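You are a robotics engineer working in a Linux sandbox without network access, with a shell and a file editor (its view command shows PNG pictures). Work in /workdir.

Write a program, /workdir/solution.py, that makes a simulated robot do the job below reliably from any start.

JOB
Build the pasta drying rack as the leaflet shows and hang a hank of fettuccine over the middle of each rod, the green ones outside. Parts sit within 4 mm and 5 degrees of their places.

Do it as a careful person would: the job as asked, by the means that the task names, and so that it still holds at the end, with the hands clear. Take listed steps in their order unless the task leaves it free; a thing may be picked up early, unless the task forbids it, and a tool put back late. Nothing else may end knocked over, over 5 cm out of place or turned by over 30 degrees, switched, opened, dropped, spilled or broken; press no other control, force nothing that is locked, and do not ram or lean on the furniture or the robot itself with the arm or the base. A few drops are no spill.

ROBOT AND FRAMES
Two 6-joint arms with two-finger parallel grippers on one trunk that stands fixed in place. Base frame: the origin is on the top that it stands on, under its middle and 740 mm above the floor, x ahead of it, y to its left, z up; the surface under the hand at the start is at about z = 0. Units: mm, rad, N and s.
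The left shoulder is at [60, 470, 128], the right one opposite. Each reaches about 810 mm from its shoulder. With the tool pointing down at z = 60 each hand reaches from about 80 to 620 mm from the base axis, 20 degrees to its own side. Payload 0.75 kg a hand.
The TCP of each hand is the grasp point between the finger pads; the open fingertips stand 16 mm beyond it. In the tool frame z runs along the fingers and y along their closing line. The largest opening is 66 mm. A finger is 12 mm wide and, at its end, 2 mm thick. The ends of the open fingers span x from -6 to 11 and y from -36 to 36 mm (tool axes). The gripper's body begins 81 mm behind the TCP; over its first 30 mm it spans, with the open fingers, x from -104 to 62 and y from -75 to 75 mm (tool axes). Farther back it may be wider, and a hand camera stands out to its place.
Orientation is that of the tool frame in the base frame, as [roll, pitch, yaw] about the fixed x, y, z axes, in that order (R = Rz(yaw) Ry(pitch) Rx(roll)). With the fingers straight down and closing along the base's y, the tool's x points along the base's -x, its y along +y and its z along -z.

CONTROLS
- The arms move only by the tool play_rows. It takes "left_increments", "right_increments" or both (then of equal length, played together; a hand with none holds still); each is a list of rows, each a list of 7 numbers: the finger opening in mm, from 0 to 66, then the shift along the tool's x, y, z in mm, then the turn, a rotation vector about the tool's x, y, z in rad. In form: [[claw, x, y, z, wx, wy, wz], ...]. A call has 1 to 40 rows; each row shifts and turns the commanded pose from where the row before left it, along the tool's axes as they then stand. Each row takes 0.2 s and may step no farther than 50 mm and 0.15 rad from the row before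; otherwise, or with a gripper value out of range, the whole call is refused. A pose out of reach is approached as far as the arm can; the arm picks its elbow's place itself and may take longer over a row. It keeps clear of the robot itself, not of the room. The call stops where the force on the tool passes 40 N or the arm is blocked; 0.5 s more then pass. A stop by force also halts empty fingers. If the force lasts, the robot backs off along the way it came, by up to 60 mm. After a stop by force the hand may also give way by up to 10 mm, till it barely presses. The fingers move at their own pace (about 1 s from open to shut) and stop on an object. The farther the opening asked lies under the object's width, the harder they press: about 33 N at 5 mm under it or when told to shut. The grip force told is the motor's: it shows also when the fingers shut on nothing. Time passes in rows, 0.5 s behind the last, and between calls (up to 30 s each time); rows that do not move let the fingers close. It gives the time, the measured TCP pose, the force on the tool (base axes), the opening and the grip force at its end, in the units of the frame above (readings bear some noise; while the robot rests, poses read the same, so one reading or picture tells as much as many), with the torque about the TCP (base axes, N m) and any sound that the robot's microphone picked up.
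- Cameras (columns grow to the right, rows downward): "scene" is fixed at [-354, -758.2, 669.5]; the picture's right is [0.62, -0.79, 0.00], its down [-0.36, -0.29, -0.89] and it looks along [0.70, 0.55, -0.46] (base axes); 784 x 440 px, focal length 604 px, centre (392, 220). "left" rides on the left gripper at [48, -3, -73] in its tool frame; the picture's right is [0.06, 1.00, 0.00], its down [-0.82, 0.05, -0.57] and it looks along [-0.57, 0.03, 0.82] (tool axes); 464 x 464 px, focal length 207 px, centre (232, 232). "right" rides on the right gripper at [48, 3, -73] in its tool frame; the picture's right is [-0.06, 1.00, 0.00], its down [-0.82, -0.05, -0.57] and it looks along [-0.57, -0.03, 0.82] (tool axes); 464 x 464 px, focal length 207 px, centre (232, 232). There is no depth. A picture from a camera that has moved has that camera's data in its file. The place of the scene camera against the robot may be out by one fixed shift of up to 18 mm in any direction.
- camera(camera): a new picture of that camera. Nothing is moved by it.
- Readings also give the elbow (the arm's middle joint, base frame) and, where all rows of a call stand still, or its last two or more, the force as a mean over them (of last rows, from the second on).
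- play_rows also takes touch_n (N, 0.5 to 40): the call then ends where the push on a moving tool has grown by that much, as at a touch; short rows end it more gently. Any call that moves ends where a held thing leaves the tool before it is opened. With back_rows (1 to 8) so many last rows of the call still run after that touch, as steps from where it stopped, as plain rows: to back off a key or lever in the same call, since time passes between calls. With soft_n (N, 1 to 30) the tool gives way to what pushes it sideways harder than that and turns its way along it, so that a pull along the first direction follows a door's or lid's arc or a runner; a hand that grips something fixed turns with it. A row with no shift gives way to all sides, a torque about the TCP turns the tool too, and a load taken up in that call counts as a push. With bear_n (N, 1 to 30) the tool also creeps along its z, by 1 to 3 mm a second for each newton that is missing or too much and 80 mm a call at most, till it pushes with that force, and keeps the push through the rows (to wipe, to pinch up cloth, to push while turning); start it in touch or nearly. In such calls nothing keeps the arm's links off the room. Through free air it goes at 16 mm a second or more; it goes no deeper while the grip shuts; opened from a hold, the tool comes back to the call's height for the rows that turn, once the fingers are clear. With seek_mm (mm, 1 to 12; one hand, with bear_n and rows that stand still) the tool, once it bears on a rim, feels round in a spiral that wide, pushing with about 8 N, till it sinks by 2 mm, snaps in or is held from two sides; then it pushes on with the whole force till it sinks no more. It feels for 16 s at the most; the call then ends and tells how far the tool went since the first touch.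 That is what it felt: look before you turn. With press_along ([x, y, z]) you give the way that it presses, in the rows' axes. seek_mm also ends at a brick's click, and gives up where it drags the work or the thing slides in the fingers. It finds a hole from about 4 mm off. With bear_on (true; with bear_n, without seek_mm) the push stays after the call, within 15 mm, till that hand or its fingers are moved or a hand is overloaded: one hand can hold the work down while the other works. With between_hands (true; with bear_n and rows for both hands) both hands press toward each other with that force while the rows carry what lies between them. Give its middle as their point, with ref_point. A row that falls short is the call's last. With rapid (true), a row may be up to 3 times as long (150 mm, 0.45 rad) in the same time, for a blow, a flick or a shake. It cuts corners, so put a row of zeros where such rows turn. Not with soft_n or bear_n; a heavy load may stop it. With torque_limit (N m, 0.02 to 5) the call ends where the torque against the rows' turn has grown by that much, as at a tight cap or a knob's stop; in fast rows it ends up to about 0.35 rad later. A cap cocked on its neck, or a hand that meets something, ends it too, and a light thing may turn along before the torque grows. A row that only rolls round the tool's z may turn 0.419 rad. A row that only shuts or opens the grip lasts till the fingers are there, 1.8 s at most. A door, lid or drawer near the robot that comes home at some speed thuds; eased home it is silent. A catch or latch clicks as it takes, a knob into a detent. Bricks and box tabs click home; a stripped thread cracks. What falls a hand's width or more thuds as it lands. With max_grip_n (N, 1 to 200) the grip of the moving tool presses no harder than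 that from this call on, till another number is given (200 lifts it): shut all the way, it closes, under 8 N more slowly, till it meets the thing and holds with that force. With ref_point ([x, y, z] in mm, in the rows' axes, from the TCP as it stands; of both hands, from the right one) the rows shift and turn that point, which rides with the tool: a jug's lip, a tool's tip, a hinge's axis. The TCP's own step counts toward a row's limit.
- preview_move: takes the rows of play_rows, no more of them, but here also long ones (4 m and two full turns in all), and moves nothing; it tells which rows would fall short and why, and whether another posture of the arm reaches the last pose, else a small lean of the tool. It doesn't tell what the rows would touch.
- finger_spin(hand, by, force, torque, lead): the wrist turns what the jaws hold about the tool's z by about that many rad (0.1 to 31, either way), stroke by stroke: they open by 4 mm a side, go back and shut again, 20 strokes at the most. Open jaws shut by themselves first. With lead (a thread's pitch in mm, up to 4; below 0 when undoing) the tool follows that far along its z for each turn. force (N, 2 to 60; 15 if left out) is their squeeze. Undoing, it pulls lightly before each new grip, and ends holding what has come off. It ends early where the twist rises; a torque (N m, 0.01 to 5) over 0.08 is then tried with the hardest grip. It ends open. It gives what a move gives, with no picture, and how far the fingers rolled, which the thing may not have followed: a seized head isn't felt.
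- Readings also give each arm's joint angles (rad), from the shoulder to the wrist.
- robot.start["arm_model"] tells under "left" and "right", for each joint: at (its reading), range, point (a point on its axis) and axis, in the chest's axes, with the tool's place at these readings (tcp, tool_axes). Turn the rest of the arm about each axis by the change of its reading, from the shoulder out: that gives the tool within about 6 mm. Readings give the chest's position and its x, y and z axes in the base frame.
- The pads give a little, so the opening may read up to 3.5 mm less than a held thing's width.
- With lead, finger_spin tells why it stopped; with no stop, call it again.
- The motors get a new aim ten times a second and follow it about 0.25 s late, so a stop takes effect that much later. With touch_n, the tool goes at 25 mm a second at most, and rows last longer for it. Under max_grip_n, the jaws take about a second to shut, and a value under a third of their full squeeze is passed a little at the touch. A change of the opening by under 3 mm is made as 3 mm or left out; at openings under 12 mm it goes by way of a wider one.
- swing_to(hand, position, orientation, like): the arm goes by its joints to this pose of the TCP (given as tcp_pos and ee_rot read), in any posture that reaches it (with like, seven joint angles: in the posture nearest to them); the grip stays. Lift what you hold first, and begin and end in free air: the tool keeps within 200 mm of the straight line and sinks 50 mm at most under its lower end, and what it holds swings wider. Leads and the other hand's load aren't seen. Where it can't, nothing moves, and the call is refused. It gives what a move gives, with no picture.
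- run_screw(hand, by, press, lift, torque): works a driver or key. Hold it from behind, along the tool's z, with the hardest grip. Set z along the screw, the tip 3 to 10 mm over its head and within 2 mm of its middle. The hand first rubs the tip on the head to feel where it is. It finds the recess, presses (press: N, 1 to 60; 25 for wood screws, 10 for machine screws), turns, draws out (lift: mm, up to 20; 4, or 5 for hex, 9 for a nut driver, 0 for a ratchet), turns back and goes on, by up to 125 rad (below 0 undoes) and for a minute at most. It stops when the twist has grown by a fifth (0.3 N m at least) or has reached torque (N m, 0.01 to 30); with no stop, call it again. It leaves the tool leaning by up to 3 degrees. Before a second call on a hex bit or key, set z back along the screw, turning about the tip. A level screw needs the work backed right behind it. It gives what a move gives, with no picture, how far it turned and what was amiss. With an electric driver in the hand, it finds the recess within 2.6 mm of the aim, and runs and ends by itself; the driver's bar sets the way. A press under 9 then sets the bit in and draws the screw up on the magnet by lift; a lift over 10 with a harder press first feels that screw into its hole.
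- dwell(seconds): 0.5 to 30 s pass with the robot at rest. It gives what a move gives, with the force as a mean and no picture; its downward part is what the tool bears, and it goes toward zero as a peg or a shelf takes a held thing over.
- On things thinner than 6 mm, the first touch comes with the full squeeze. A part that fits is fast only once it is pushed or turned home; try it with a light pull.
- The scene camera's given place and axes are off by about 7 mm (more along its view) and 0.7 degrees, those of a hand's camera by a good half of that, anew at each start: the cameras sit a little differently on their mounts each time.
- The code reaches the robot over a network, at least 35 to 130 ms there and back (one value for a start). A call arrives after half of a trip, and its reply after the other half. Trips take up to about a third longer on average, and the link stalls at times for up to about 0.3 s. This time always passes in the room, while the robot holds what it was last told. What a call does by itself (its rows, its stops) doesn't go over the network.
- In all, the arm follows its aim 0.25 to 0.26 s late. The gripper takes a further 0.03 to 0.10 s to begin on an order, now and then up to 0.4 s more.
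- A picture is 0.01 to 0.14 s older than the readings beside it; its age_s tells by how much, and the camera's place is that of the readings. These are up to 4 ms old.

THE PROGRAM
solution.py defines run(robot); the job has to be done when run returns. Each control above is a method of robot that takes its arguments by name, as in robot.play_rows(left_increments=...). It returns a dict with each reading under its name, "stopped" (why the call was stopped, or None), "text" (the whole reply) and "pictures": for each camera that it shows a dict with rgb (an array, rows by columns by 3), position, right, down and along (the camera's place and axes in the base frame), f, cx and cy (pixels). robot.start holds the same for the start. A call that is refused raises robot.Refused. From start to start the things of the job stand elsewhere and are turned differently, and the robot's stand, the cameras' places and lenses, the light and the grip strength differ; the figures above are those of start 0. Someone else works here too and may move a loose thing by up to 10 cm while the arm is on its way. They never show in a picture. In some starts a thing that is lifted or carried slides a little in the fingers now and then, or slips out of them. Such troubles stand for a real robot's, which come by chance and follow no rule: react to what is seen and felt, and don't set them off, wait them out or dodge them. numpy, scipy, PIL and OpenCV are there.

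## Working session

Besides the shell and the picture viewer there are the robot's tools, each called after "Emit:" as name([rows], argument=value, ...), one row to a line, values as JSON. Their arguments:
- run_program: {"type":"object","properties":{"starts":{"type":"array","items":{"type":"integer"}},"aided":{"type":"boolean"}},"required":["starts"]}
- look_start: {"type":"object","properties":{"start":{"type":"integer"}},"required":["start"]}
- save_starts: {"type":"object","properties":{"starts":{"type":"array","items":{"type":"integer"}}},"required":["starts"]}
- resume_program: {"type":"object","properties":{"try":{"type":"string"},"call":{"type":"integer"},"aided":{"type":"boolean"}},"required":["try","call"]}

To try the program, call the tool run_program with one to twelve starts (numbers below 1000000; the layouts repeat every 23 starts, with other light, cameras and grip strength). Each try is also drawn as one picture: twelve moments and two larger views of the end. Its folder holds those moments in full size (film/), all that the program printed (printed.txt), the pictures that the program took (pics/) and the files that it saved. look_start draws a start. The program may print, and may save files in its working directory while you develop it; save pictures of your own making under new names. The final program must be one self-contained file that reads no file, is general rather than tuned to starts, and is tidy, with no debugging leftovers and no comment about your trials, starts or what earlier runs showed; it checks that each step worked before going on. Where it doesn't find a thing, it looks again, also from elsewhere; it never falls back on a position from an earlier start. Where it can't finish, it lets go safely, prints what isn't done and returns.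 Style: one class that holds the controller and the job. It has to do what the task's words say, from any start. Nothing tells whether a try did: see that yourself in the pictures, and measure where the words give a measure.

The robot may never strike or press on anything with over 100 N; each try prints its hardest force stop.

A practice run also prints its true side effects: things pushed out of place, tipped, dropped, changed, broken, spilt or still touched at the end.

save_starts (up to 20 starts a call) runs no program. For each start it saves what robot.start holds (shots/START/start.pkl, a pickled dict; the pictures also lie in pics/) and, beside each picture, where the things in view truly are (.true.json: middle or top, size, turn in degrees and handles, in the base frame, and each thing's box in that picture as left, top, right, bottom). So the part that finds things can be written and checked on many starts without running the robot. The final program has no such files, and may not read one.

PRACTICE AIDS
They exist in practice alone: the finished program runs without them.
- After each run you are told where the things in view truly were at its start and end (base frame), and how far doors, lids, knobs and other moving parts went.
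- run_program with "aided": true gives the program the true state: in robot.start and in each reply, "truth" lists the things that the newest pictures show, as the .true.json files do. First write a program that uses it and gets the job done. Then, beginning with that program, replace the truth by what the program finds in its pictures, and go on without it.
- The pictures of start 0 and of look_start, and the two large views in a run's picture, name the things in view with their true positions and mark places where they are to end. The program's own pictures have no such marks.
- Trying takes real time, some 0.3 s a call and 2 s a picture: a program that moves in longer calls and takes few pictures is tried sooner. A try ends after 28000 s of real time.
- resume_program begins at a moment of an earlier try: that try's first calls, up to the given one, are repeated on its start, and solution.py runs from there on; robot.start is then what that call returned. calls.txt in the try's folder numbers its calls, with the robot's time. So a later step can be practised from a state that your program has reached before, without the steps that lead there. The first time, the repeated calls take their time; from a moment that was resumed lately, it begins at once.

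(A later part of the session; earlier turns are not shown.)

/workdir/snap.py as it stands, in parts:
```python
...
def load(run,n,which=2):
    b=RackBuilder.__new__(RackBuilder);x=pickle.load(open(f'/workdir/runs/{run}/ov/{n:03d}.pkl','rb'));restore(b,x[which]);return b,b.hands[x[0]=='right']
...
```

```bash
cd /workdir && cat src/g_job.py && cat dev.py
```

```text
    # ------------------------------------------------------------ picking up

    @staticmethod
    def confirm(part, least):
        """Makes sure that the last picture showed a part where it was expected."""
        if part.quality is not None and part.quality < least - 0.08 * part.failures:
            part.lost = True
            part.failures += 1
            raise Trouble(f"the {part.kind} is not where it was")

    def pick(self, stance):
        hand, part, grip, lift = stance.hand, stance.part, stance.grip, stance.part.lift
        part.bad_grips.append((hand, grip))
        self.make_way(hand, stance.postures)
        hand.claw, hand.grip = grip.opening, grip
        self.go(hand, stance.postures[1])
        self.look(hand)
        self.confirm(part, 0.5)
        self.glide(hand, self.where(part) @ grip.tool @ shift(-22 * Z))
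        self.look(hand)
        self.confirm(part, 0.5)
        self.settle(hand, self.where(part) @ grip.tool, 1.5)
        self.set_fingers(hand, 0.0, max_grip_n=FITS[part.kind].grip)
        if not self.grips(hand):
            part.lost = True
            raise Trouble(f"the fingers have missed the {part.kind}")
        T = self.where(part)
        self.reset(part, T, spread(T, 1.2, 0.8, 2, 2), hand)
        self.glide(hand, shift(lift * Z) @ self.tool(hand), 12)
        part.bad_grips.pop()
        self.look(hand)

    def fetch(self, seat):
        """Picks up a part for a seat, in a grip that suits the seat or else a stop on the way."""
        parts, solids = self.candidates(seat.kind)
        picks = self.picks(parts)
        plan = self.cheapest(picks, self.places(self.choices(seat.kind), seat, solids)) or self.detour(picks, seat, solids)
        if plan is None:
            for part in parts:
                part.lost = True
            raise Trouble(f"no grip takes a {seat.kind} to its place")
        self.pick(plan.pick)

    # ------------------------------------------------------------ putting in place

    def aim(self, place, height):
        """The pose of a part on its way into its seat."""
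        return over(place.seat.kind, self.seat_pose(place.seat), height, place.swing)

    def carry(self, hand, T, pace=14.0, free=True, points=None):
        """Glides with the load to pose T; gives how far its tips, or other points that matter more,
        are then from there, in the axes of T."""
        points = FITS[hand.load.kind].tips if points is None else points
        hand.focus = points.mean(0)
        self.glide(hand, T @ inverse(hand.load.pose), pace, free)
        return apply(inverse(T) @ self.where(hand.load), points) - points

    def look_both(self, hand, watched):
        self.look(hand)
        if watched:
            self.look(self.other(hand))

    def bring(self, place):
        """Carries the part over its seat."""
        self.make_way(place.hand, place.postures)
        self.go(place.hand, place.postures[2])
        self.look(place.hand)
        for support in place.seat.supports:
            self.confirm(support.part, 0.6)

    def watch(self, place):
        """Turns the other hand's camera on a seat, for a hank across its rod; tells whether it has a view."""
        hand, other, fit, T = place.hand, self.other(place.hand), FITS[place.seat.kind], self.seat_pose(place.seat)
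        if place.seat.kind.endswith("hank"):
            beside = T[:3, 0] * (1 if T[:3, 0] @ self.tool(hand)[:3, 2] > 0 else -1)
            targets = apply(T, np.array([60 * Z])) + 50 * beside
        else:
            mouth = apply(T, fit.tips) + fit.depth * Z
            targets, beside = np.vstack([mouth + 4 * Z, mouth + 30 * Z]), self.camera(hand)[:3, 3] - mouth[0]
        q = self.viewpoint(other, targets, self.swept_balls(hand, place.postures, place.grip.opening), beside)
        other.claw = 66.0
        if q is None or not self.travel(other, q):
            return False
        self.look(other)
        return True

    def hover(self, place, T, watched):
        self.carry(place.hand, T)
        self.look_both(place.hand, watched)
        for support in place.seat.supports:
            self.confirm(support.part, 0.5)

    def enter_straight(self, place, watched, attempt):
        """Lines the part up just over its seat and lowers it; tells whether it has entered."""
        hand, fit = place.hand, FITS[place.seat.kind]
        aside = shift(self.random.normal(size=3) * [1, 1, 0] * fit.play * (attempt > 2))
        self.hover(place, self.aim(place, fit.depth + 12), watched)
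        for height in (6, 4, 3, 2.5, 2):
            miss = self.carry(hand, aside @ self.aim(place, fit.depth + height))
            if norm(miss[:, :2], axis=1).max() < fit.play and height < 5:
                break
        return self.carry(hand, aside @ self.aim(place, fit.depth - 7), 6, free=False)[:, 2].max() < 3.3

    def enter_tilted(self, place, watched, attempt):
        """A post fits too tightly to be aimed in. So it is tilted, set down with its low corner inside
        the hole, slid into the hole's corner and stood upright. Tells whether it has entered."""
        hand, fit = place.hand, FITS["post"]

        def tilted(way, angle, aside, height):
            foot = self.aim(place, fit.depth + height) @ shift(fit.tips[0] + aside * way)
            return foot @ motion(np.r_[0 * Z, np.cross(Z, way) * angle * DEG]) @ shift(-fit.tips[0])

        def effort(way):
            q = solve(hand.shoulder, tilted(way, 7, 0, 10) @ inverse(hand.load.pose))
            return np.inf if q is None else strain(q) + 0.3 * attempt * self.random.random()

        way = min((rot_z(turn * DEG)[:, 0] for turn in (45, 135, 225, 315)), key=effort)
        self.hover(place, tilted(way, 7, -3.5, 12), watched)
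        for height in (7, 6, 5):
            if norm(self.carry(hand, tilted(way, 7, -3.5, height))[0, :2]) < 1.2:
                break
        for step in ((7, -3.5, -3), (7, 5, -4), (3, 4, -7)):
            self.carry(hand, tilted(way, *step), 6, free=False)
        return self.carry(hand, tilted(way, 0, 1.5, -9), 6, free=False)[0, 2] < 4.5

    def ease_home(self, place, start, watched):
        """Lowers a part that has entered its seat, centring a loose-fitting one by sight;
        tells whether it has come all the way."""
        hand, fit = place.hand, FITS[place.seat.kind]
        end = place.grip.drop + fit.end
        for height in np.linspace(start, end + 4, int(start / 30) + 2)[1:]:
            self.carry(hand, self.aim(place, height), free=False)
        if fit.play > 1:
            self.look_both(hand, watched)
            for height in (3.5, 3, 2.5, 2):
                if abs(self.carry(hand, self.aim(place, end + height), points=fit.pivot[None])[0, 0]) < 0.6:
                    break
        self.carry(hand, self.aim(place, end), 8, free=False)
        self.jostle()
        self.look_both(hand, watched)
        above = apply(self.where(hand.load), fit.tips) - apply(self.aim(place, max(end, 0)), fit.tips)
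        return above[:, 2].max() < 3

    def lower(self, place):
        """Lowers the part into its seat; where it lands beside the opening, it is lifted and lined up again.
        The other camera helps, with a rod only at the second try; tells whether it has."""
        fit, watched = FITS[place.seat.kind], False
        enter = self.enter_tilted if place.seat.kind == "post" else self.enter_straight
        for attempt in range(6):
            if attempt == (place.seat.kind == "rod"):
                watched = self.watch(place)
            if enter(place, watched, attempt) and self.ease_home(place, fit.depth - 7, watched):
                return watched
            self.jostle()
        raise Trouble(f"the {place.seat.kind} does not go into its place")

    def release(self, hand, T, ground):
        """Opens the hand, takes the part to rest at pose T, and backs off."""
        part = hand.load
        self.set_fingers(hand, hand.grip.opening)
        self.reset(part, T, spread(T, 2, 2, 1.5, 2), ground=ground)
        self.glide(hand, self.tool(hand) @ shift(-BACK_OFF * Z))

    def leave_seated(self, hand, seat, watched):
        part = hand.load
        self.release(hand, self.seat_pose(seat), self.base)
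        part.lift = FITS[part.kind].rise
        if seat is self.target:
            part.seat, seat.part = seat, part
        self.jostle()
        self.look_both(hand, watched)
        self.confirm(part, 0.5)

    def insert(self, place):
        part = place.hand.load
        part.pose = part.pose @ inverse(place.twin)
        self.transform(part.slot, adjoint(place.twin), 0)
        self.bring(place)
        self.leave_seated(place.hand, place.seat, self.lower(place))

    def adjust(self, seat):
        """Grips a hank that hangs off the middle and slides it there, if a hand can reach it."""
        seat.part.lift = 4
        stance = min(self.picks([seat.part]), key=lambda stance: stance.cost + self.crowding(stance), default=None)
        if stance and np.isfinite(stance.crowding):
            self.target = seat
            self.pick(stance)
            stance.seat, stance.swing = seat, np.zeros(2)
            watched = self.watch(stance)
            self.ease_home(stance, 6, watched)
            self.leave_seated(stance.hand, seat, watched)

    def set_down(self, place):
        hand = place.hand
        self.make_way(hand, place.postures)
        self.go(hand, place.postures[2])
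        self.look(hand)
        for height in (12, 4, -2):
            self.carry(hand, shift(height * Z) @ place.pose, 10, free=height > 0)
        self.release(hand, place.pose, self.ground_at(place.pose))
        self.look(hand)

    def as_held(self, hand):
        """The stance in which a hand really holds its load."""
        grip = Record(**{**vars(hand.grip), "tool": inverse(hand.load.pose), "least": -1.5})
        return Record(hand=hand, grip=grip, pose=self.where(hand.load), cost=0, crowding=0)

    def deliver(self, hand, seat):
        """Takes a hand's load to its seat, or to a stop if the grip does not suit the seat."""
        held, solids = self.as_held(hand), self.solids(but=[hand.load])
        plan = self.cheapest([held], self.places([(hand, held.grip)], seat, solids)) or self.detour([held], seat, solids)
        if plan is None:
            self.put_aside(hand)
        elif plan.place.seat:
            self.insert(plan.place)
        else:
            self.set_down(plan.place)

    def put_aside(self, hand):
        """Sets a hand's load down on any free spot."""
        held, solids = self.as_held(hand), self.solids(but=[hand.load])
        stances = (self.stance(hand, held.grip, T, shift(LIFT * Z) @ T, solids) for T in self.free_spots(hand.load.kind, solids))
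        plan = self.cheapest([held], list(islice(filter(None, stances), 40)))
        if plan is None:
            raise Trouble(f"there is no place to set the {hand.load.kind} down")
        self.set_down(plan.place)

    # ------------------------------------------------------------ checking and going on

    def sits_well(self, seat, tolerance=3.0):
        """Whether a part is near its place, as seen from the base and from the parts under it."""
        goal, home, T = self.seat_pose(seat), self.base.pose @ seat.home, self.where(seat.part)
        error = apply(inverse(goal), T[:3, 3])
        if FITS[seat.kind].play > 1:
            error[0] = abs(error[0]) + abs(apply(inverse(goal), home[:3, 3])[0])
        return norm(error) < tolerance and turn_between(seat.kind, goal, T) < (tolerance + 1) * DEG

    def inspect(self, hand, seats):
        """Looks at seated parts from two sides, and has one that sits badly put right; tells whether there was one."""
        views = []
        for _ in range(2):
            self.overlook(hand, np.mean([self.seat_pose(seat)[:3, 3] for seat in seats], axis=0), 170, views, self.base.pose[:3, 0])
        for seat in seats:
            if not self.sits_well(seat) and seat.redone < 3:
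                seat.redone += 1
                if seat.kind.endswith("hank"):
                    self.adjust(seat)
                else:
                    seat.part.seat = seat.part = None
                return True
        return False

    def open_seats(self):
        """The seats that are left in the first step that isn't done."""
        return next(filter(None, ([seat for seat in step if seat.part is None] for step in self.steps)), [])

    def advance(self):
        """Does the next thing that the job needs; tells whether it is complete."""
        loaded = next((hand for hand in self.hands if hand.load), None)
        for part in self.parts:
            part.lost = part.lost or (part.doubts > 2 and not part.holder and part.kind != "leaflet")
        lost = [part for part in self.parts if part.lost and part.searches < 4 and (not loaded or part is self.base or part.seat)]
        seats = self.open_seats()
        if lost:
            self.find(max(lost, key=lambda part: part.shape.girth))
        elif loaded and not any(seat is self.target for seat in seats):
            self.put_aside(loaded)
        elif loaded:
            self.deliver(loaded, self.target)
            if self.target.part and not self.sits_well(self.target):
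                self.inspect(loaded, [self.target])
        elif seats:
            if not any(seat is self.target for seat in seats):
                self.target = self.choose_seat(seats)
            self.fetch(self.target)
        else:
            nearest = min(self.hands, key=lambda hand: norm(hand.shoulder - self.base.pose[:3, 3]))
            return not self.inspect(nearest, self.steps[-2] + self.steps[-1])
        return False

    def recover(self):
        """After trouble: finds out what the hands still hold, and takes them out of the work."""
        self.floor = 0.0
        for hand in self.hands:
            part = hand.load
            if part:
                self.read(self.robot.dwell(seconds=1.0))
                if not self.grips(hand):
                    self.reset(part, self.where(part), self.leeway(part))
                    part.lost = True
            if not hand.load and not hand.claw:
                self.set_fingers(hand, hand.grip.opening)
            self.withdraw(hand, self.tool(hand)[2, 3] + 40)
        self.jostle()

    def attempt(self, action, *arguments):
        """Runs a step and gives its result, or prints why it failed and gives None."""
        try:
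            return action(*arguments) or False
        except (Trouble, self.robot.Refused) as trouble:
            print(f"Trouble: {trouble}")
            return None

    def work(self):
        """Works through the steps for as long as there is headway."""
        most, idle = 0, 0
        while idle < 30:
            complete = self.attempt(self.advance)
            if complete:
                return
            if complete is None:
                self.attempt(self.recover)
            filled = sum(seat.part is not None for step in self.steps for seat in step)
            most, idle = max(most, filled), 0 if filled > most else idle + 1

    def run(self):
        if any(self.attempt(self.survey) is not None for _ in range(3)):
            self.work()
        for hand in self.hands:
            if hand.load:
                self.attempt(self.put_aside, hand)
        for hand in self.hands:
            self.attempt(self.park, hand)
        left = [f"a {seat.kind} is {'not quite in its place' if seat.part else 'not placed'}"
                for step in self.steps for seat in step if not (seat.part and self.sits_well(seat, 4.0))]
        if not self.steps:
            print("Not done: the parts were not found, and nothing has been built.")
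        else:
            print("Not done: " + "; ".join(left) + "." if left else "The rack is built and the pasta hangs on it.")
"development harness: logging, truth, overlays"
import sys,pickle,time,copy,os
sys.path.insert(0,'/workdir')
from rack import *
import rack
np.set_printoptions(precision=2,suppress=True,linewidth=200)
KIND={'drying rack base':'base','rack post':'post','notched arm':'bar','drying rod':'rod','egg fettuccine hank':'yellow hank','spinach fettuccine hank':'green hank','pasta tray':'pasta tray','rod tray':'rod tray'}
class Tap:
    def __init__(s,robot): s.r=robot;s.start=robot.start;s.n=0;s.log=[];s.last=robot.start;s.Refused=robot.Refused;s.t=0
    def __getattr__(s,name):
        f=getattr(s.r,name)
        def call(**k):
            r=f(**k);s.n+=1;s.last=r;s.t=r.get('time',s.t)
            s.log.append((s.n,name,k,{a:b for a,b in r.items() if a not in('pictures',)}))
            if r.get('stopped') or 'sound' in r['text'] or 'thud' in r['text']: print('  !!',s.n,name,r.get('stopped'),[l for l in r['text'].split('\n') if 'sound' in l or 'thud' in l])
            return r
        return call
def overlay(b,view,hand,rgb,z=2):
    im=cv2.resize((255*(rgb/255.)**.8).astype(np.uint8),None,fx=z,fy=z,interpolation=cv2.INTER_CUBIC)
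    for part,fit in view.fits:
        if fit is None: continue
        M=inverse(view.eye.pose)@b.where(part);U=(project(view,apply(M,fit.points))+.5)*z-.5
        for u,a in zip(U,fit.agree): cv2.circle(im,(int(round(u[0]*16)),int(round(u[1]*16))),14,(0,255,255) if a>.5 else (255,0,0),-1,cv2.LINE_AA,4)
        cv2.putText(im,'%.2f'%fit.quality,tuple(U.mean(0).astype(int).tolist()),0,.5,(255,255,255),1)
    return im
def snapshot(b):
    memo={id(m):k for k,m in MODELS.items()};memo[id(b.robot)]=0
    return copy.deepcopy({k:v for k,v in vars(b).items() if k not in('robot','snaps','verbose','logf','survey')},memo)
def restore(b,s):
    vars(b).update(copy.deepcopy(s))
    for p in b.parts: p.shape=MODELS[p.kind]
def describe(s):
    U=s.pose@s.grip.tool
    return f"{s.hand.name[0]} w{s.grip.width} l{np.degrees(np.arccos(-U[2,2])):.0f}{'f' if U[2,0]>.01 else ''} c{s.cost:.1f}+{s.crowding:.1f} at {s.pose[:3,3].round()}"
def ypr(T): return '(%.0f,%.0f,%.0f y%.0f t%.0f)'%(*T[:3,3],np.degrees(np.arctan2(T[1,0],T[0,0])),np.degrees(tilt_of(T)))
class Dev(RackBuilder):
    def __init__(s,robot): s.logf=open('log.txt','w',1);super().__init__(Tap(robot))
    def say(s,*a): print(s.robot.n,*a,file=s.logf)
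    def look(s,hand,*a,**k):
        snap=snapshot(s);v=super().look(hand,*a,**k);n=s.robot.n
        os.makedirs('ov',exist_ok=True);cv2.imwrite(f'ov/{n:03d}.jpg',overlay(s,v,hand,s.robot.last['pictures'][hand.name]['rgb'])[...,::-1],[1,88])
        pickle.dump((hand.name,snap,snapshot(s)),open(f'ov/{n:03d}.pkl','wb'))
        s.say(f'  look {hand.name[0]}',' '.join(f"{p.kind[:2]}{'*' if p.holder else ''}{int(f.quality*100)}/{f.count}" for p,f in v.fits if f and f.count>=12))
        s.note_truth();return v
    def note_truth(s):
        seen=s.robot.__dict__.setdefault('seen',[])
        for t in s.robot.last.get('truth',[]):
            c=np.array(t['centre'],float)
            if not any(n==t['name'] and norm(c-d)<2.5 for n,d in seen):
                if not any(h.load and KIND.get(t['name'])==h.load.kind and norm(s.where(h.load)[:3,3]-c)<9 for h in s.hands) and s.steps:
                    s.say('     truth',t['name'],t['centre'],t['yaw'],t['tilt'])
                seen.append((t['name'],c))
    def judge(s):
        T={}
        for c in('scene','left','right'):
            for t in s.robot.camera(camera=c).get('truth',[]): T[t['name'],tuple(t['centre'])]=t
        base=[t for t in T.values() if t['name']=='drying rack base']
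        if not base: return
        B=pose(rot_z(base[0]['yaw']*DEG),base[0]['centre']);out=[]
        homes={'post':[(95,0,89)],'bar':[(95,0,170)],'rod':[(0,30,177),(0,80,177)],'yellow hank':[(0,30,131)],'green hank':[(0,80,131)]}
        for t in sorted(T.values(),key=lambda t:t['name']):
            k=KIND.get(t['name'])
            if k in homes:
                p=np.abs(apply(inverse(B),np.array(t['centre'],float)));a=(t['yaw']-base[0]['yaw']+45)%90-45
                out.append('%s%.0f/%d/%d'%(k[:2],min(norm(p-h) for h in homes[k]),abs(a),t['tilt']*(k!='rod')))
        print('JUDGE',*out);s.say('JUDGE',*out)
    def carry(s,hand,T,*a,**k):
        m=super().carry(hand,T,*a,**k);D=inverse(s.seat_pose(s.target))@s.where(hand.load);tips=FITS[hand.load.kind].tips
        s.say('  at',*(apply(D,tips)-tips).round(1),'miss',m.mean(0).round(1),'F',np.round(s.robot.last[hand.name+'_ft_force']));return m
    def adjust(s,seat): s.say('ADJUST',(twist_between(s.seat_pose(seat),s.where(seat.part))*[1,1,1,57,57,57]).round(1));print(s.robot.n,'adjust');super().adjust(seat)
    def pick(s,st):
        s.say('PICK',st.part.kind,describe(st),'t',s.robot.t,'cpu %.0f'%time.process_time());super().pick(st)
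        s.say('held',st.hand.width,(twist_between(inverse(st.grip.tool),st.part.pose)*[1,1,1,57,57,57]).round(1))
    def insert(s,st): s.say('INSERT' if st.seat is s.target else 'STAGE-IN-SEAT',describe(st),'swing',(st.swing/DEG).round());super().insert(st)
    def leave_seated(s,h,seat,w):
        part=h.load;super().leave_seated(h,seat,w)
        s.say('END',(twist_between(s.seat_pose(seat),s.where(part))*[1,1,1,57,57,57]).round(1),ypr(s.where(part)))
    def set_down(s,st): s.say('SETDOWN',describe(st),ypr(st.pose));print(s.robot.n,'setdown',st.hand.load.kind);super().set_down(st)
    def find(s,p): s.say('FIND',p.kind,ypr(s.where(p)));print(s.robot.n,'find',p.kind);super().find(p);s.say('found',ypr(s.where(p)))
    def inspect(s,h,seats):
        r=super().inspect(h,seats)
        s.say('INSPECT',*[(twist_between(s.seat_pose(t),s.where(t.part))*[1,1,1,57,57,57]).round(1) if t.part else 'redo' for t in seats])
        if any(t.part is None for t in seats): print(s.robot.n,'redo')
        return r
    def recognise(s,p,views,reach):
        r=super().recognise(p,views,reach);f=LAST[0];s.say('  recognise',p.kind,reach,r,'%.2f/%.2f'%(f.merit,f.quality),ypr(f.pose));return r
    def survey(s):
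        super().survey()
        s.say('SURVEY',*[p.kind[:2]+ypr(s.where(p))+'L'*p.lost for p in s.parts])
    def attempt(s,action,*a):
        def f(*a):
            try: return action(*a)
            except Trouble as e: s.say('TROUBLE',e);print(s.robot.n,end=' ');raise
        return super().attempt(f,*a)
    def save(s): pickle.dump((s.robot.log,{}),open('dev.pkl','wb'));s.say('DONE t',s.robot.t,'cpu %.0f'%time.process_time())
    @classmethod
    def resume(c,robot,run,call):
        s=c.__new__(c);s.robot=Tap(robot);s.robot.n=call;s.logf=open('log.txt','w',1)
        restore(s,pickle.load(open(f'/workdir/runs/{run}/ov/{call:03d}.pkl','rb'))[2]);s.survey=lambda:None
        return s
LAST=[None]
def _keep(f):
    def g(*a,**k): LAST[0]=f(*a,**k);return LAST[0]
    return g
rack.search=_keep(rack.search)
_st=rack.search_tray
def _st2(*a):
    f=_st(*a);print('  tray',f.kind,'%.2f %.2f'%(f.merit,f.kit),ypr(f.pose),file=open('log2.txt','a'));return f
rack.search_tray=_st2
def guarded(b,job):
    import traceback
    try: job(b)
    except Exception: traceback.print_exc(file=sys.stdout)
    b.save()
def full(b): b.run();b.judge()
def down(az,lean,p): return pose(rot_z(az*DEG)@rot_y((180-lean)*DEG),p)
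def extra(r): return ' | '.join(l for l in r['text'].split('\n') if not l.startswith(('time','left_','right_','chest','left j','right j')))
def pics(run):
    "call number -> picture dict"
    import glob,json
    from PIL import Image
    log,snaps=pickle.load(open(f'/workdir/runs/{run}/dev.pkl','rb'))
    fs=[f for f in sorted(glob.glob(f'/workdir/runs/{run}/pics/*.png')) if '/000_' not in f]
    ns=[n for n,name,k,r in log if name=='camera'][-len(fs):]
    class P(dict):
        def __missing__(s,n):
            f=fs[ns.index(n)];return dict(json.load(open(f[:-3]+'json')),rgb=np.array(Image.open(f).convert('RGB')))
    return P(),log,snaps
```

```bash
cd /workdir && head -30 runs/027_start41/log.txt; ls runs/027_start41 runs/027_start41/film; head -14 runs/027_start41/calls.txt | cut -c1-200; python3 - <<'E'
import pickle,numpy as np
log,_=pickle.load(open('runs/027_start41/dev.pkl','rb'))
for n,name,k,r in log[5:12]:
    print(n,name,len(k.get('left_increments',[])),r['stopped'],r['left_joint angles'],r['left_tcp_pos'],r['left_elbow'],r['left_ft_force'])
print(log[9][3]['text'])
E
```

```text
1   look l 
2   look r 
5   look l 
7   look l ro93/86 ro27/81 ro50/69 ro43/64 ro27/55 po15/46 po65/46
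9   look l ro85/74 ro79/54 po92/50 ro78/50 ro81/60 ro78/68 po90/57
10 TROUBLE the left arm was stopped: stopped in row 16 (left hand): the arm was blocked (upper arm on something outside); the commanded pose is now the measured one
11   look l 
12   look r 
14   look l 
16   look l ro96/79 ro95/68 ro88/70 ro85/62 ro82/55 po93/47 po98/12
18   look l ro98/62 ro82/64 ro81/64 ro77/64 ro86/66 po95/55 po91/30
20   look l ro98/91 ro87/46 ro85/54 ro82/61 ro81/67 po94/44 po91/51
20   recognise rod 0 True 1.09/0.81 (228,208,20 y-89 t4)
20   recognise rod 0 True 1.22/0.82 (272,208,22 y-89 t2)
20   recognise rod 0 True 1.22/0.82 (316,209,24 y-89 t2)
20   recognise rod 0 True 1.22/0.82 (359,207,25 y-89 t1)
20   recognise post 0 True 1.06/0.91 (418,226,102 y-90 t1)
20   recognise post 0 True 0.99/0.86 (419,130,102 y-89 t0)
20   recognise rod tray 0 True 1.28/0.88 (324,208,10 y-89 t0)
23   look r 
25   look r pa94/74 ba89/76 ba95/95 gr100/25 gr98/27 ye98/27 ye99/29
27   look r pa100/74 ba94/82 ba94/95 gr92/27 gr91/26 ye96/28 ye97/25
29   look r pa100/85 ba94/180 ba92/97 gr86/29 gr85/28 ye90/27 ye76/28
29   recognise bar 0 True 1.30/0.90 (324,-320,16 y-93 t1)
29   recognise bar 0 True 1.32/0.92 (321,-380,15 y-93 t1)
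29   recognise green hank 0 True 1.14/0.86 (227,-463,60 y-93 t0)
29   recognise green hank 0 True 1.24/0.84 (346,-469,60 y-93 t0)
29   recognise yellow hank 0 True 1.26/0.89 (287,-467,61 y-94 t1)
29   recognise yellow hank 0 True 1.22/0.84 (405,-472,60 y-92 t0)
29   recognise pasta tray 0 True 1.30/0.90 (319,-408,11 y-93 t0)
runs/027_start41:
calls.txt
dev.pkl
film
film.png
log.txt
log2.txt
ov
pics
printed.txt
solution.py

runs/027_start41/film:
00_0s.png
01_24s.png
02_66s.png
03_97s.png
04_129s.png
05_168s.png
06_223s.png
07_280s.png
08_349s.png
09_435s.png
10_568s.png
11_651s.png
1 0.1 s camera
2 0.2 s camera
3 2.6 s play_rows
4 5.6 s play_rows
5 5.6 s camera
6 12.1 s play_rows
7 12.1 s camera
8 17.4 s play_rows
9 17.4 s camera
10 21.5 s play_rows
11 21.5 s camera
12 21.7 s camera
13 23.7 s play_rows
14 23.7 s camera
6 play_rows 12 None [1.115, -0.049, 0.0, 1.429, -0.255, 1.67, 1.091] [261.7, 172.2, 294.9] [80.0, 430.1, 430.8] [-2.0, 6.5, -6.0]Traceback (most recent call last):
  File "<stdin>", line 4, in <module>
KeyError: 'left_joint angles'
```

```bash
cd /workdir && cat src/c_vision.py src/c_xsearch.py
```

```text
# ---------------------------------------------------------------- pictures

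FINGER_EDGES = np.array([[[-5.6, 0.6, 12], [-26.0, 6.3, -46]],
                         [[6.4, 2.4, 14], [14.1, 20.4, -26]],
                         [[5.0, 0.15, 16], [-2.0, 0.15, 16]]])
FINGER_HULLS = (np.array([[6.4, 0, 16], [-4.5, 0, 16], [6.4, 2.6, 16], [17, 28, -44], [26, 6, -44],
                          [-29, 6.8, -54], [-29, 29, -54], [26, 7, -60]]),
                np.array([[x, y, z] for x, z in ((25, -41), (30, -49), (22, -66), (-24, -58), (-20, -80))
                          for y in (8.5, 29)]))


def camera_pose(picture):
    axes = Rotation.from_matrix(np.array([picture["right"], picture["down"], picture["along"]]).T)
    return pose(axes.as_matrix(), picture["position"])


def project(view, points):
    return points[..., :2] / np.maximum(points[..., 2:], 5) * view.f + view.centre


def make_view(picture):
    """A picture with what the edge search needs: edge strength by direction, at two scales."""
    image = cv2.GaussianBlur(picture["rgb"].astype(np.float32), (0, 0), 0.6)
    maps = []
    for blur, smear in ((0.9, 0.8), (1.2, 2.2)):
        level = np.log(cv2.GaussianBlur(image, (0, 0), blur) + 30)
        gx, gy = cv2.Sobel(level, -1, 1, 0, scale=1 / 8), cv2.Sobel(level, -1, 0, 1, scale=1 / 8)
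        xx, xy, yy = (gx * gx).sum(2), (gx * gy).sum(2), (gy * gy).sum(2)
        layers = []
        for c, s in circle(1.0, 0, 180, 12)[:-1]:
            across = np.sqrt(np.maximum(c * c * xx + 2 * c * s * xy + s * s * yy, 0)).astype(np.float32)
            keen = (across ** 2 / (xx + yy + 1e-6)) ** 4
            layers.append(cv2.GaussianBlur(keen * across / (across + 0.025), (0, 0), smear))
        layers = np.array(layers)
        maps.append(layers - 0.5 * np.array([cv2.GaussianBlur(m, (0, 0), 4 * smear) for m in layers]))
    height, width = image.shape[:2]
    return Record(image=image, maps=maps, f=picture["f"], size=np.array([width, height]),
                  centre=np.array([picture["cx"], picture["cy"]]) - 0.5,
                  depth=np.full((height, width), np.inf, np.float32), fits=[])


def lookup(view, layer, pixels, *index):
    u = np.clip(np.rint(pixels), 0, view.size - 1).astype(int)
    return layer[(*index, u[..., 1], u[..., 0])]


def in_view(view, points):
    """Which points (camera axes) lie in the picture and are not behind the robot."""
    pixels = project(view, points)
    inside = (points[..., 2] > 25) & (pixels > 4).all(-1) & (pixels < view.size - 5).all(-1)
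    return inside & (points[..., 2] < lookup(view, view.depth, pixels))


def edge_samples(view, shape, M, others=(), spacing=6.0):
    """Points on the visible edges of a shape at pose M in the camera, and their directions."""
    eye = inverse(M)[:3, 3]
    facing = (shape.normals * (eye - shape.ends[:, :1])).sum(-1) > 0
    ends = shape.ends[np.where(shape.smooth, facing[:, 0] != facing[:, 1], facing.any(1))]
    seen = apply(M, ends)
    z = np.maximum(seen[..., 2], 25)
    length = norm(np.diff(seen[..., :2] / z[..., None], axis=1)[:, 0], axis=1) * view.f
    count = np.where(length > 2.5, np.clip(length / spacing, 1, 60), 0).astype(int)
    edge = np.repeat(np.arange(len(ends)), count)
    t = (np.arange(len(edge)) - np.repeat(np.cumsum(count) - count, count) + 0.5) / count[edge]
    t = t * z[edge, 0] / (t * z[edge, 0] + (1 - t) * z[edge, 1])
    along = ends[edge, 1] - ends[edge, 0]
    points = ends[edge, 0] + along * t[:, None]
    keep = in_view(view, apply(M, points))
    for boxes, pose_in_camera in list(others) + ([] if shape.convex else [(shape.boxes, M)]):
        back = inverse(pose_in_camera)
        keep[keep] = ~hidden(boxes, back[:3, 3], apply(back @ M, points[keep]))
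    return points[keep], unit(along[keep]), edge[keep]


def pixel_frames(view, M, points, along):
    """Pixels of edge points, the edges' normals there, and how the pixels follow a twist."""
    seen = apply(M, points)
    pixels = project(view, seen)
    tangent = unit(project(view, apply(M, points + 0.3 * along)) - pixels)
    slope = np.concatenate([np.tile(np.eye(2), (len(seen), 1, 1)), -(seen[:, :2] / seen[:, 2:])[..., None]], 2)
    slope = slope * (view.f / seen[:, 2])[:, None, None] @ M[:3, :3]
    jacobian = np.concatenate([slope, np.cross(points[:, None], slope)], 2)
    return pixels, np.c_[-tangent[:, 1], tangent[:, 0]], jacobian


def direction_bins(normals):
    return np.rint(np.arctan2(normals[..., 1], normals[..., 0]) / np.pi * 12).astype(int) % 12


def edge_peaks(view, pixels, normals, reach=4):
    """Offsets along the normals at which the colour changes fastest, and how clearly (0 to 1)."""
    offsets = np.arange(-reach - 1, reach + 1.1, 0.5)
    profile = 0
    for aside in range(-2, 3):
        at = (pixels + aside * normals[:, ::-1] * [1, -1])[:, None] + normals[:, None] * offsets[:, None]
        at = at.astype(np.float32)
        profile = profile + cv2.remap(view.image, at[..., 0], at[..., 1], cv2.INTER_LINEAR,
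                                      borderMode=cv2.BORDER_REPLICATE) / 5
    slope = norm(profile[:, 2:] - profile[:, :-2], axis=2)
    before, top, after = slope[:, :-2], slope[:, 1:-1], slope[:, 2:]
    clear = np.clip((top - 2.5) / 7, 0, 1) * (top > before) * (top >= after)
    clear *= np.minimum(1, 4 * top / (top.max(1, keepdims=True) + 1e-6))
    fine = 0.25 * (before - after) / np.minimum(before - 2 * top + after, -1e-6)
    return offsets[2:-2] + np.clip(fine, -0.25, 0.25), clear


def rough_fit(view, shape, M, covariance, others):
    """The twist, among those that the covariance allows, that lays the most edges on edges."""
    values, vectors = np.linalg.eigh(covariance)
    root = vectors * np.sqrt(np.maximum(values, 0))
    points, along, edge = edge_samples(view, shape, M, others, 9.0)
    if len(points) < 6:
        return np.zeros(6)
    pixels, normals, jacobian = pixel_frames(view, M, points, along)
    jacobian = jacobian @ root
    doubt = np.sqrt(np.square(np.einsum("ni,nij->nj", normals, jacobian)).sum(1).mean())
    if doubt < 0.8:
        return np.zeros(6)
    bins = direction_bins(normals)
    weight = np.bincount(edge)[edge] ** -0.3
    weight /= weight.sum()
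    random = np.random.default_rng(0)
    tries = np.vstack([np.zeros(6), random.normal(size=(int(np.clip(500 * doubt, 500, 5000)), 6)) * 1.2])
    for stage in range(7):
        layer = view.maps[int(doubt * 0.6 ** stage > 2)]
        score = lookup(view, layer, pixels + np.einsum("nij,kj->kni", jacobian, tries), bins) @ weight
        best = tries[np.argsort(0.004 * np.square(tries).sum(1) - score)[:20]]
        tries = np.vstack([best, np.repeat(best, 25, 0) + random.normal(size=(500, 6)) * 0.45 * 0.65 ** stage])
    return root @ best[0]


def fit_edges(view, shape, M, covariance, others=()):
    """Fits a shape to a picture, starting from pose M (camera axes) with that covariance.

    Gives the picture's evidence about the pose in information form, how surprising the fitted pose
    is (its squared Mahalanobis distance), and the share of the visible edges that the picture bears out.
    """
    twist = rough_fit(view, shape, M, covariance, others)
    for widths in ((2.0, 1.5), (1.2, 0.9), (0.8, 0.7, 0.7)):
        now = M @ motion(twist)
        points, along, edge = edge_samples(view, shape, now, others)
        if len(points) < 6:
            return None
        pixels, normals, jacobian = pixel_frames(view, now, points, along)
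        rows = np.einsum("ni,nij->nj", normals, jacobian)
        offsets, clear = edge_peaks(view, pixels, normals)
        offsets = offsets + (rows @ twist)[:, None]
        count = np.bincount(edge)[edge]
        for width in widths:
            likely = clear * np.exp(-0.5 * np.square((offsets - (rows @ twist)[:, None]) / width))
            total = likely.sum(1) + 1e-9
            weighted = rows.T * (total / (total + 0.25) / (0.1 + 0.03 * count))
            information, evidence = weighted @ rows, weighted @ ((likely * offsets).sum(1) / total)
            pull = np.linalg.solve(np.eye(6) + information @ covariance, evidence)
            twist = covariance @ pull
    agree = np.minimum(1, 1.5 * likely.max(1))
    return Record(information=information, evidence=evidence, surprise=twist @ pull, count=len(points),
                  quality=np.average(agree, weights=count ** -0.3), points=points, agree=agree)


# ---------------------------------------------------------------- searching

# Each colour as a line in the plane of (log red/green, log green/blue), along which light moves it.
TINTS = {"wood": [(0.07, 0.36), (0.33, 0.53), (0.55, 1.0)], "red": [(0.24, 0.17), (0.56, 0.55)],
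         "yellow": [(0.02, 0.45), (0.18, 0.68), (0.42, 1.15)], "leaf": [(-0.15, 0.65), (0.02, 0.92)],
         "green": [(-0.2, 0.45), (-0.04, 0.15)], "blue": [(-0.3, -0.27), (-0.03, -0.04)],
         "white": [(0.02, 0.04), (0.12, 0.22)]}


def outline(tint, half, rests, flips=(np.eye(3),), middle=0.0):
    """What the search knows of a thing: its colour, the cuboid round it, the (turn, height) in
    which it can rest, and the turns that map the cuboid, but not the thing, onto itself."""
    half = np.array(half, float)
    points, along, faces = [], [], []
    for a, b, c in ((0, 1, 2), (1, 2, 0), (2, 0, 1)):
        count = int(np.clip(half[a] / 12, 1, 7))
        for t in (np.arange(count) + 0.5) / count * 2 - 1:
            for u, v in ((1, 1), (1, -1), (-1, 1), (-1, -1)):
                axis = np.eye(3)
                points.append((t * axis[a] + u * axis[b] + v * axis[c]) * half)
                along.append(axis[a])
                faces.append([u * axis[b], v * axis[c]])
    inner = np.stack(np.meshgrid(*[np.linspace(-0.8, 0.8, int(np.clip(h / 20, 2, 5))) * h if h > 20 else [0]
                                   for h in half]), -1).reshape(-1, 3)
    return Record(tint=tint, half=half, rests=rests, flips=flips, points=np.array(points) + middle * Z,
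                  along=np.array(along), faces=np.array(faces), inner=inner + middle * Z)


SURE = 0.97
LEVEL = np.eye(3)
HANK_RESTS = [(LEVEL, 55), (rot_x(np.pi / 2), 12), (rot_y(np.pi / 2), 25)]
OUTLINES = {
    "base": outline("pale", (125, 75, 12), [(LEVEL, 12)]),
    "rod tray": outline("green", (134, 124, 4.5), [(LEVEL, 11)], middle=-6.5),
    "pasta tray": outline("blue", (124, 124, 4.5), [(LEVEL, 12)], middle=-7.5),
    "leaflet": outline("white", (210, 0.5, 153), [(rot_x(-30 * DEG), 133)]),
    "post": outline("wood", (11, 11, 95), [(LEVEL, 97), (rot_x(np.pi / 2), 11)], (LEVEL, rot_x(np.pi))),
    "bar": outline("red", (12, 98, 13), [(LEVEL, 13)], [rot_y(a * np.pi / 2) for a in range(4)]),
    "rod": outline("pale", (121, 5, 5), [(LEVEL, 9)]),
    "yellow hank": outline("yellow", (25, 10, 53), HANK_RESTS, (LEVEL, rot_x(np.pi))),
    "green hank": outline("leaf", (25, 10, 53), HANK_RESTS, (LEVEL, rot_x(np.pi)))}


def tint_map(view, tint):
    """How well each pixel has the tint; "pale" is wood that is brighter than the table."""
    grid = np.stack(np.meshgrid(*[np.arange(-0.6, 1.6, 0.02)] * 2, indexing="ij"), -1)
    near = {name: np.exp(-norm(grid[:, :, None] - np.vstack([np.linspace(a, b, 12) for a, b in zip(line, line[1:])]),
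                               axis=-1).min(-1) / 0.025) for name, line in TINTS.items()}
    table = near["wood" if tint == "pale" else tint] / (sum(near.values()) + np.exp(-8))
    level = np.log(cv2.GaussianBlur(view.image, (0, 0), 0.8) + 8)
    cell = np.clip(np.rint((0.6 - np.diff(level, axis=2)) / 0.02), 0, len(grid) - 1).astype(int)
    found = table[cell[..., 0], cell[..., 1]] * (view.depth > 0)
    if tint in ("pale", "white"):
        light = level[..., 1]
        found *= np.clip((light - np.median(light[view.depth > 0]) - 0.05) / (0.5 if tint == "pale" else 0.2), 0, 1)
    return found.astype(np.float32)


def unexplained(view, solids):
    """Zero on the narrow boxes of the (boxes, pose) solids, and along the edges of the broad ones."""
    mask = np.ones(view.depth.shape, np.float32)
    for boxes, T in solids:
        for lo, hi in boxes:
            corners = apply(inverse(view.eye.pose) @ T, np.stack(np.meshgrid(*zip(lo, hi)), -1).reshape(-1, 3))
            if corners[:, 2].min() > 5:
                hull = cv2.convexHull(np.rint(project(view, corners)).astype(np.int32))
                cv2.polylines(mask, [hull], True, 0, 3)
                if np.median(hi - lo) < 55:
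                    cv2.fillConvexPoly(mask, hull, 0)
    return mask


def clues(view, kind, solids):
    """The maps by which the search scores a view: the tint, its slopes and the edges."""
    mask, tint = unexplained(view, solids), tint_map(view, OUTLINES[kind].tint)
    rim = cv2.erode(mask * (view.depth > 0), np.ones((3, 3)))
    slopes = [cv2.Sobel(tint, -1, *order, scale=2.5 / 8) * rim for order in ((1, 0), (0, 1))]
    edges = np.clip(view.maps[0] - 0.17, 0, 0.2) * 2.5 * rim
    scales = [Record(slopes=np.array([cv2.GaussianBlur(m, (0, 0), blur) * blur for m in slopes]),
                     edges=np.array([cv2.GaussianBlur(m, (0, 0), 0.8 * blur) * blur for m in edges]))
              for blur in (4.0, 1.5)]
    return Record(view=view, tint=cv2.GaussianBlur(tint * mask, (0, 0), 1.5), scales=scales, back=inverse(view.eye.pose))


def tint_score(kind, sights, poses):
    """How much of a thing's inside has its tint, for each of many poses."""
    total, count = 0, 0.35 * len(OUTLINES[kind].inner)
    for sight in sights:
        M = (sight.back @ poses).astype(np.float32)
        points = OUTLINES[kind].inner.astype(np.float32) @ M[:, :3, :3].transpose(0, 2, 1) + M[:, None, :3, 3]
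        seen = in_view(sight.view, points)
        total = total + (seen * lookup(sight.view, sight.tint, project(sight.view, points))).sum(1)
        count = count + seen.sum(1)
    return total / count


def outline_score(kind, sights, poses, scale):
    """How well a thing's outline lies on edges that have its tint inside, for each of many poses."""
    form = OUTLINES[kind]
    total, count = 0, 0.25 * len(form.points)
    for sight in sights:
        view, maps, M = sight.view, sight.scales[scale], sight.back @ poses
        R, p = M[:, :3, :3].transpose(0, 2, 1), M[:, None, :3, 3]
        eye = -(p @ M[:, :3, :3])[:, 0]
        facing = np.einsum("nfi,ki->knf", form.faces, eye) > np.einsum("nfi,ni->nf", form.faces, form.points)
        k, n = np.nonzero(facing[..., 0] != facing[..., 1])
        points, along = (form.points @ R + p)[k, n], (form.along @ R)[k, n]
        seen = in_view(view, points)
        k, points, along = k[seen], points[seen], along[seen]
        pixels = project(view, points)
        normals = unit(project(view, points + along) - pixels)[:, ::-1] * [-1, 1]
        normals *= np.sign((normals * (project(view, p[k, 0]) - pixels)).sum(1))[:, None]
        inward = (lookup(view, maps.slopes, pixels, slice(None)).T * normals).sum(1)
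        evidence = 2 * lookup(view, maps.edges, pixels, direction_bins(normals)) + inward
        total = total + np.bincount(k, evidence, len(M))
        count = count + np.bincount(k, minlength=len(M))
    return total / count + 0.4 * tint_score(kind, sights, poses)


def motions(twists):
    T = np.tile(np.eye(4), (len(twists), 1, 1))
    T[:, :3, :3], T[:, :3, 3] = Rotation.from_rotvec(twists[:, 3:]).as_matrix(), twists[:, :3]
    return T


def resting_poses(kind, rest, middle, reach, aslant, random, count=40000):
    """Random poses within `reach` of a place, lying flat or aslant on other things."""
    turn, height = rest
    slant = random.random(count) * aslant
    tilt = random.normal(size=(count, 3)) * [1, 1, 0] * (slant * 20 / OUTLINES[kind].half.max())[:, None]
    lift = 40 * slant * random.random(count) + 4 * random.random(count) * (MODELS[kind].girth < 100)
    at = np.c_[middle[:2] + random.uniform(-1, 1, (count, 2)) * reach, height + lift]
    yaw = np.outer(random.uniform(-np.pi, np.pi, count), Z)
    return motions(np.c_[at, tilt]) @ motions(np.c_[0 * at, yaw]) @ pose(turn)


def climb(kind, sights, poses, level, random):
    """Climbs from the most promising of the poses, if `level` only by sliding and turning on
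    the table; gives the best few that differ."""
    def best(scores, count):
        return np.argsort(-scores)[:count]

    half = OUTLINES[kind].half
    steps = np.r_[3 + 0.06 * half, np.minimum(6 / np.maximum(np.roll(half, 1), np.roll(half, 2)), 0.25)]
    poses = poses[best(tint_score(kind, sights, poses) + 0.2 * random.random(len(poses)), 10000)]
    scores = outline_score(kind, sights, poses, 0)
    for stage in range(14):
        poses = poses[best(scores, int(300 * 0.7 ** stage) + 25)]
        size = (len(poses), 16, 6)
        twists = random.normal(size=size) * steps * 0.85 ** stage * (random.random(size) < 0.6)
        twists[:, 0] = 0
        if level:
            up = poses[:, None, 2, :3]
            twists[..., :3] -= up * (twists[..., :3] * up).sum(-1, keepdims=True)
            twists[..., 3:] = up * (twists[..., 3:] * up).sum(-1, keepdims=True)
        tries = poses[:, None] @ motions(twists.reshape(-1, 6)).reshape(-1, 16, 4, 4)
        scores = outline_score(kind, sights, tries.reshape(-1, 4, 4), int(stage > 6)).reshape(-1, 16)
        poses, scores = tries[np.arange(len(tries)), scores.argmax(1)], scores.max(1)
    found = []
    for T in poses[best(scores, len(scores))]:
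        if all(norm(T[:3, 3] - U[:3, 3]) > 8 or abs(T[:3, half.argmax()] @ U[:3, half.argmax()]) < 0.98 for U in found):
            found.append(T)
    return found[:3]


def refine(kind, sights, T, solids):
    """Fits a thing's model to all the views at once, and tells how well they bear it out."""
    floor = np.diag(np.repeat([0.7, 0.01], 3) ** 2)
    for level in (3.0, 1.5, 0.6):
        doubt = np.diag(np.repeat([level, level / 70], 3) ** 2)
        fits = [fit for s in sights if (fit := fit_edges(s.view, MODELS[kind], s.back @ T, doubt,
                                                        [(boxes, s.back @ U) for boxes, U in solids]))]
        information, evidence = np.linalg.inv(4 * doubt), np.zeros(6)
        for fit in fits:
            damping = np.linalg.inv(np.eye(6) + fit.information @ floor)
            information, evidence = information + damping @ fit.information, evidence + damping @ fit.evidence
        T = T @ motion(np.linalg.solve(information, evidence))
    quality = sum(fit.quality * fit.count for fit in fits) / (sum(fit.count for fit in fits) + 8)
    return Record(pose=T, quality=quality, support=sum((fit.agree - 0.55).sum() for fit in fits),
                  merit=quality + 0.4 * min(outline_score(kind, sights, T[None], 1)[0], 1))


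def search(kind, views, solids, last, reach, random):
    """The best pose for a thing within `reach` of its last one, which has the benefit of the doubt."""
    form, sights = OUTLINES[kind], [clues(view, kind, solids) for view in views]

    def verify(T):
        return max((refine(kind, sights, T @ pose(R), solids) for R in form.flips),
                   key=lambda fit: fit.support * (1 + 0.2 * fit.pose[2, 2]))

    stay, starts = verify(last), []
    for rest in form.rests if reach else ():
        for aslant in (False, True) if rest[1] < 30 and kind in FITS else (False,):
            starts += climb(kind, sights, resting_poses(kind, rest, last[:3, 3], reach, aslant, random), not aslant, random)
    best = max([stay, *map(verify, starts)], key=lambda fit: fit.merit + 0.1 * (fit is stay))
    slid = best.pose @ motions(np.outer(np.arange(-90, 91, 1.5), np.eye(6)[form.half.argmax()]))
    best = max(best, verify(slid[outline_score(kind, sights, slid, 1).argmax()]), key=lambda fit: fit.merit + 0.02 * (fit is best))
    best.sure = best.merit + 0.1 * (best is stay) > SURE
    return best


def search_tray(kind, view, near, random):
    """The best pose for a tray in one view from a camera whose own pose is but roughly known,
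    turned so that its parts fit best."""
    sights = [clues(view, kind, [])]
    part_sights = {name: [clues(view, name, [])] for name in dict(KITS[kind])}
    poses = resting_poses(kind, OUTLINES[kind].rests[0], near, 220, True, random)
    starts = climb(kind, sights, shift(-10 * Z) @ poses, False, random)
    fits = [refine(kind, sights, T @ pose(rot_z(turn * np.pi / 2)), []) for T in starts[:2] for turn in range(4)]
    for fit in fits:
        fit.kind = kind
        fit.kit = np.mean([refine(name, part_sights[name], fit.pose @ shift(at), []).merit for name, at in KITS[kind]])
        fit.merit *= tilt_of(fit.pose) < 12 * DEG
    return max(fits, key=lambda fit: fit.merit + fit.kit)
```

```bash
cd /workdir && python3 - <<'E'
import pickle,numpy as np
log,_=pickle.load(open('runs/027_start41/dev.pkl','rb'))
for n,name,k,r in log[2:16]:
    if name=='play_rows': print(n,name,len(k.get('left_increments',[])),r['stopped'],r['left_joint angles'],r['left_tcp_pos'],r['left_elbow'],r['left_ft_force'])
print(log[9][3]['text'])
E
cat runs/027_start41/printed.txt; cat mont.py
```

```text
3 play_rows 0 None [0.003, -0.066, 0.0, 1.733, -0.002, 1.491, 0.0] [395.3, 469.5, 202.9] [99.0, 470.1, 431.0] [2.6, 0.0, 0.8]
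4 play_rows 12 None [0.443, -0.414, 0.0, 1.726, 0.143, 1.614, -0.583] [288.3, 329.6, 310.1] [-0.1, 497.8, 426.9] [1.9, -0.6, -3.4]
6 play_rows 12 None [1.115, -0.049, 0.0, 1.429, -0.255, 1.67, 1.091] [261.7, 172.2, 294.9] [80.0, 430.1, 430.8] [-2.0, 6.5, -6.0]
8 play_rows 22 None [0.489, 0.269, 0.0, 1.031, 0.276, 1.923, -1.866] [396.3, 233.0, 288.9] [181.1, 404.9, 401.0] [-9.1, 4.9, -5.4]
10 play_rows 17 stopped in row 16 (left hand): the arm was blocked (upper arm on something outside); the commanded pose is now the measured one [0.96, -0.899, 0.0, 2.145, -0.124, 1.323, -0.021] [191.2, 324.4, 290.5] [-53.0, 632.0, 362.0] [3.1, 1.3, -4.3]
13 play_rows 6 None [0.588, -0.457, 0.0, 1.752, 0.052, 1.58, -0.188] [272.6, 315.6, 313.1] [-6.0, 514.0, 424.0] [-3.8, 1.1, -5.6]
15 play_rows 14 None [1.141, 0.009, 0.0, 1.4, -0.223, 1.703, 1.649] [250.8, 157.6, 281.7] [85.8, 413.9, 427.9] [-2.8, 7.5, -5.7]
time: 21.5
left_tcp_pos: [191.2, 324.4, 290.5]
left_ee_rot: [2.988, 0.567, 2.12]
left_ft_force: [3.1, 1.3, -4.3]
left_torque: [-0.12, -0.22, 0.06]
left_gripper_width: 65.9
left_gripper_force: 0.0
left_joint angles: [0.96, -0.899, 0.0, 2.145, -0.124, 1.323, -0.021]
left_elbow: [-53.0, 632.0, 362.0]
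right_tcp_pos: [310.5, -406.2, 343.0]
right_ee_rot: [3.141, 0.445, -2.893]
right_ft_force: [0.8, 1.4, 0.5]
right_torque: [-0.01, -0.1, -0.09]
right_gripper_width: 65.9
right_gripper_force: 0.1
right_joint angles: [0.25, -0.553, 0.0, 1.752, -0.002, 1.497, 0.002]
right_elbow: [-44.0, -496.3, 415.0]
left joints allow a turn about the tool's z of: [2.967, -2.967]
the left upper arm leant on something, up to 59 N
chest position: [0.0, 0.0, 128.2]
chest axes: [[1.0, 0.0001, 0.0], [-0.0001, 1.0, -0.0001], [0.0, 0.0001, 1.0]]
hardest press of base, trunk or arm so far: 52 N
stops so far: 1
stopped in row 16 (left hand): the arm was blocked (upper arm on something outside); the commanded pose is now the measured one
  !! 10 play_rows stopped in row 16 (left hand): the arm was blocked (upper arm on something outside); the commanded pose is now the measured one []
10 Trouble: the left arm was stopped: stopped in row 16 (left hand): the arm was blocked (upper arm on something outside); the commanded pose is now the measured one
283 redo
The rack is built and the pasta hangs on it.
JUDGE ro0/0/0 ro2/0/0 ro1/0/0 ro1/0/0 ye1/0/0 ye2/0/0 ba1/1/0 ba1/0/0 po1/0/0 po1/1/0 gr1/0/0 gr2/0/1
import sys,glob
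from PIL import Image,ImageDraw
def mont(ims,cols,size,out,labels=None):
    rows=(len(ims)+cols-1)//cols
    M=Image.new('RGB',(cols*size[0],rows*size[1]))
    for i,im in enumerate(ims):
        if not isinstance(im,Image.Image): im=Image.open(im) if isinstance(im,str) else Image.fromarray(im)
        im=im.convert('RGB').resize(size,Image.LANCZOS)
        ImageDraw.Draw(im).text((3,3),str(labels[i] if labels else i),fill=(0,255,255))
        M.paste(im,((i%cols)*size[0],(i//cols)*size[1]))
    M.save(out)
```

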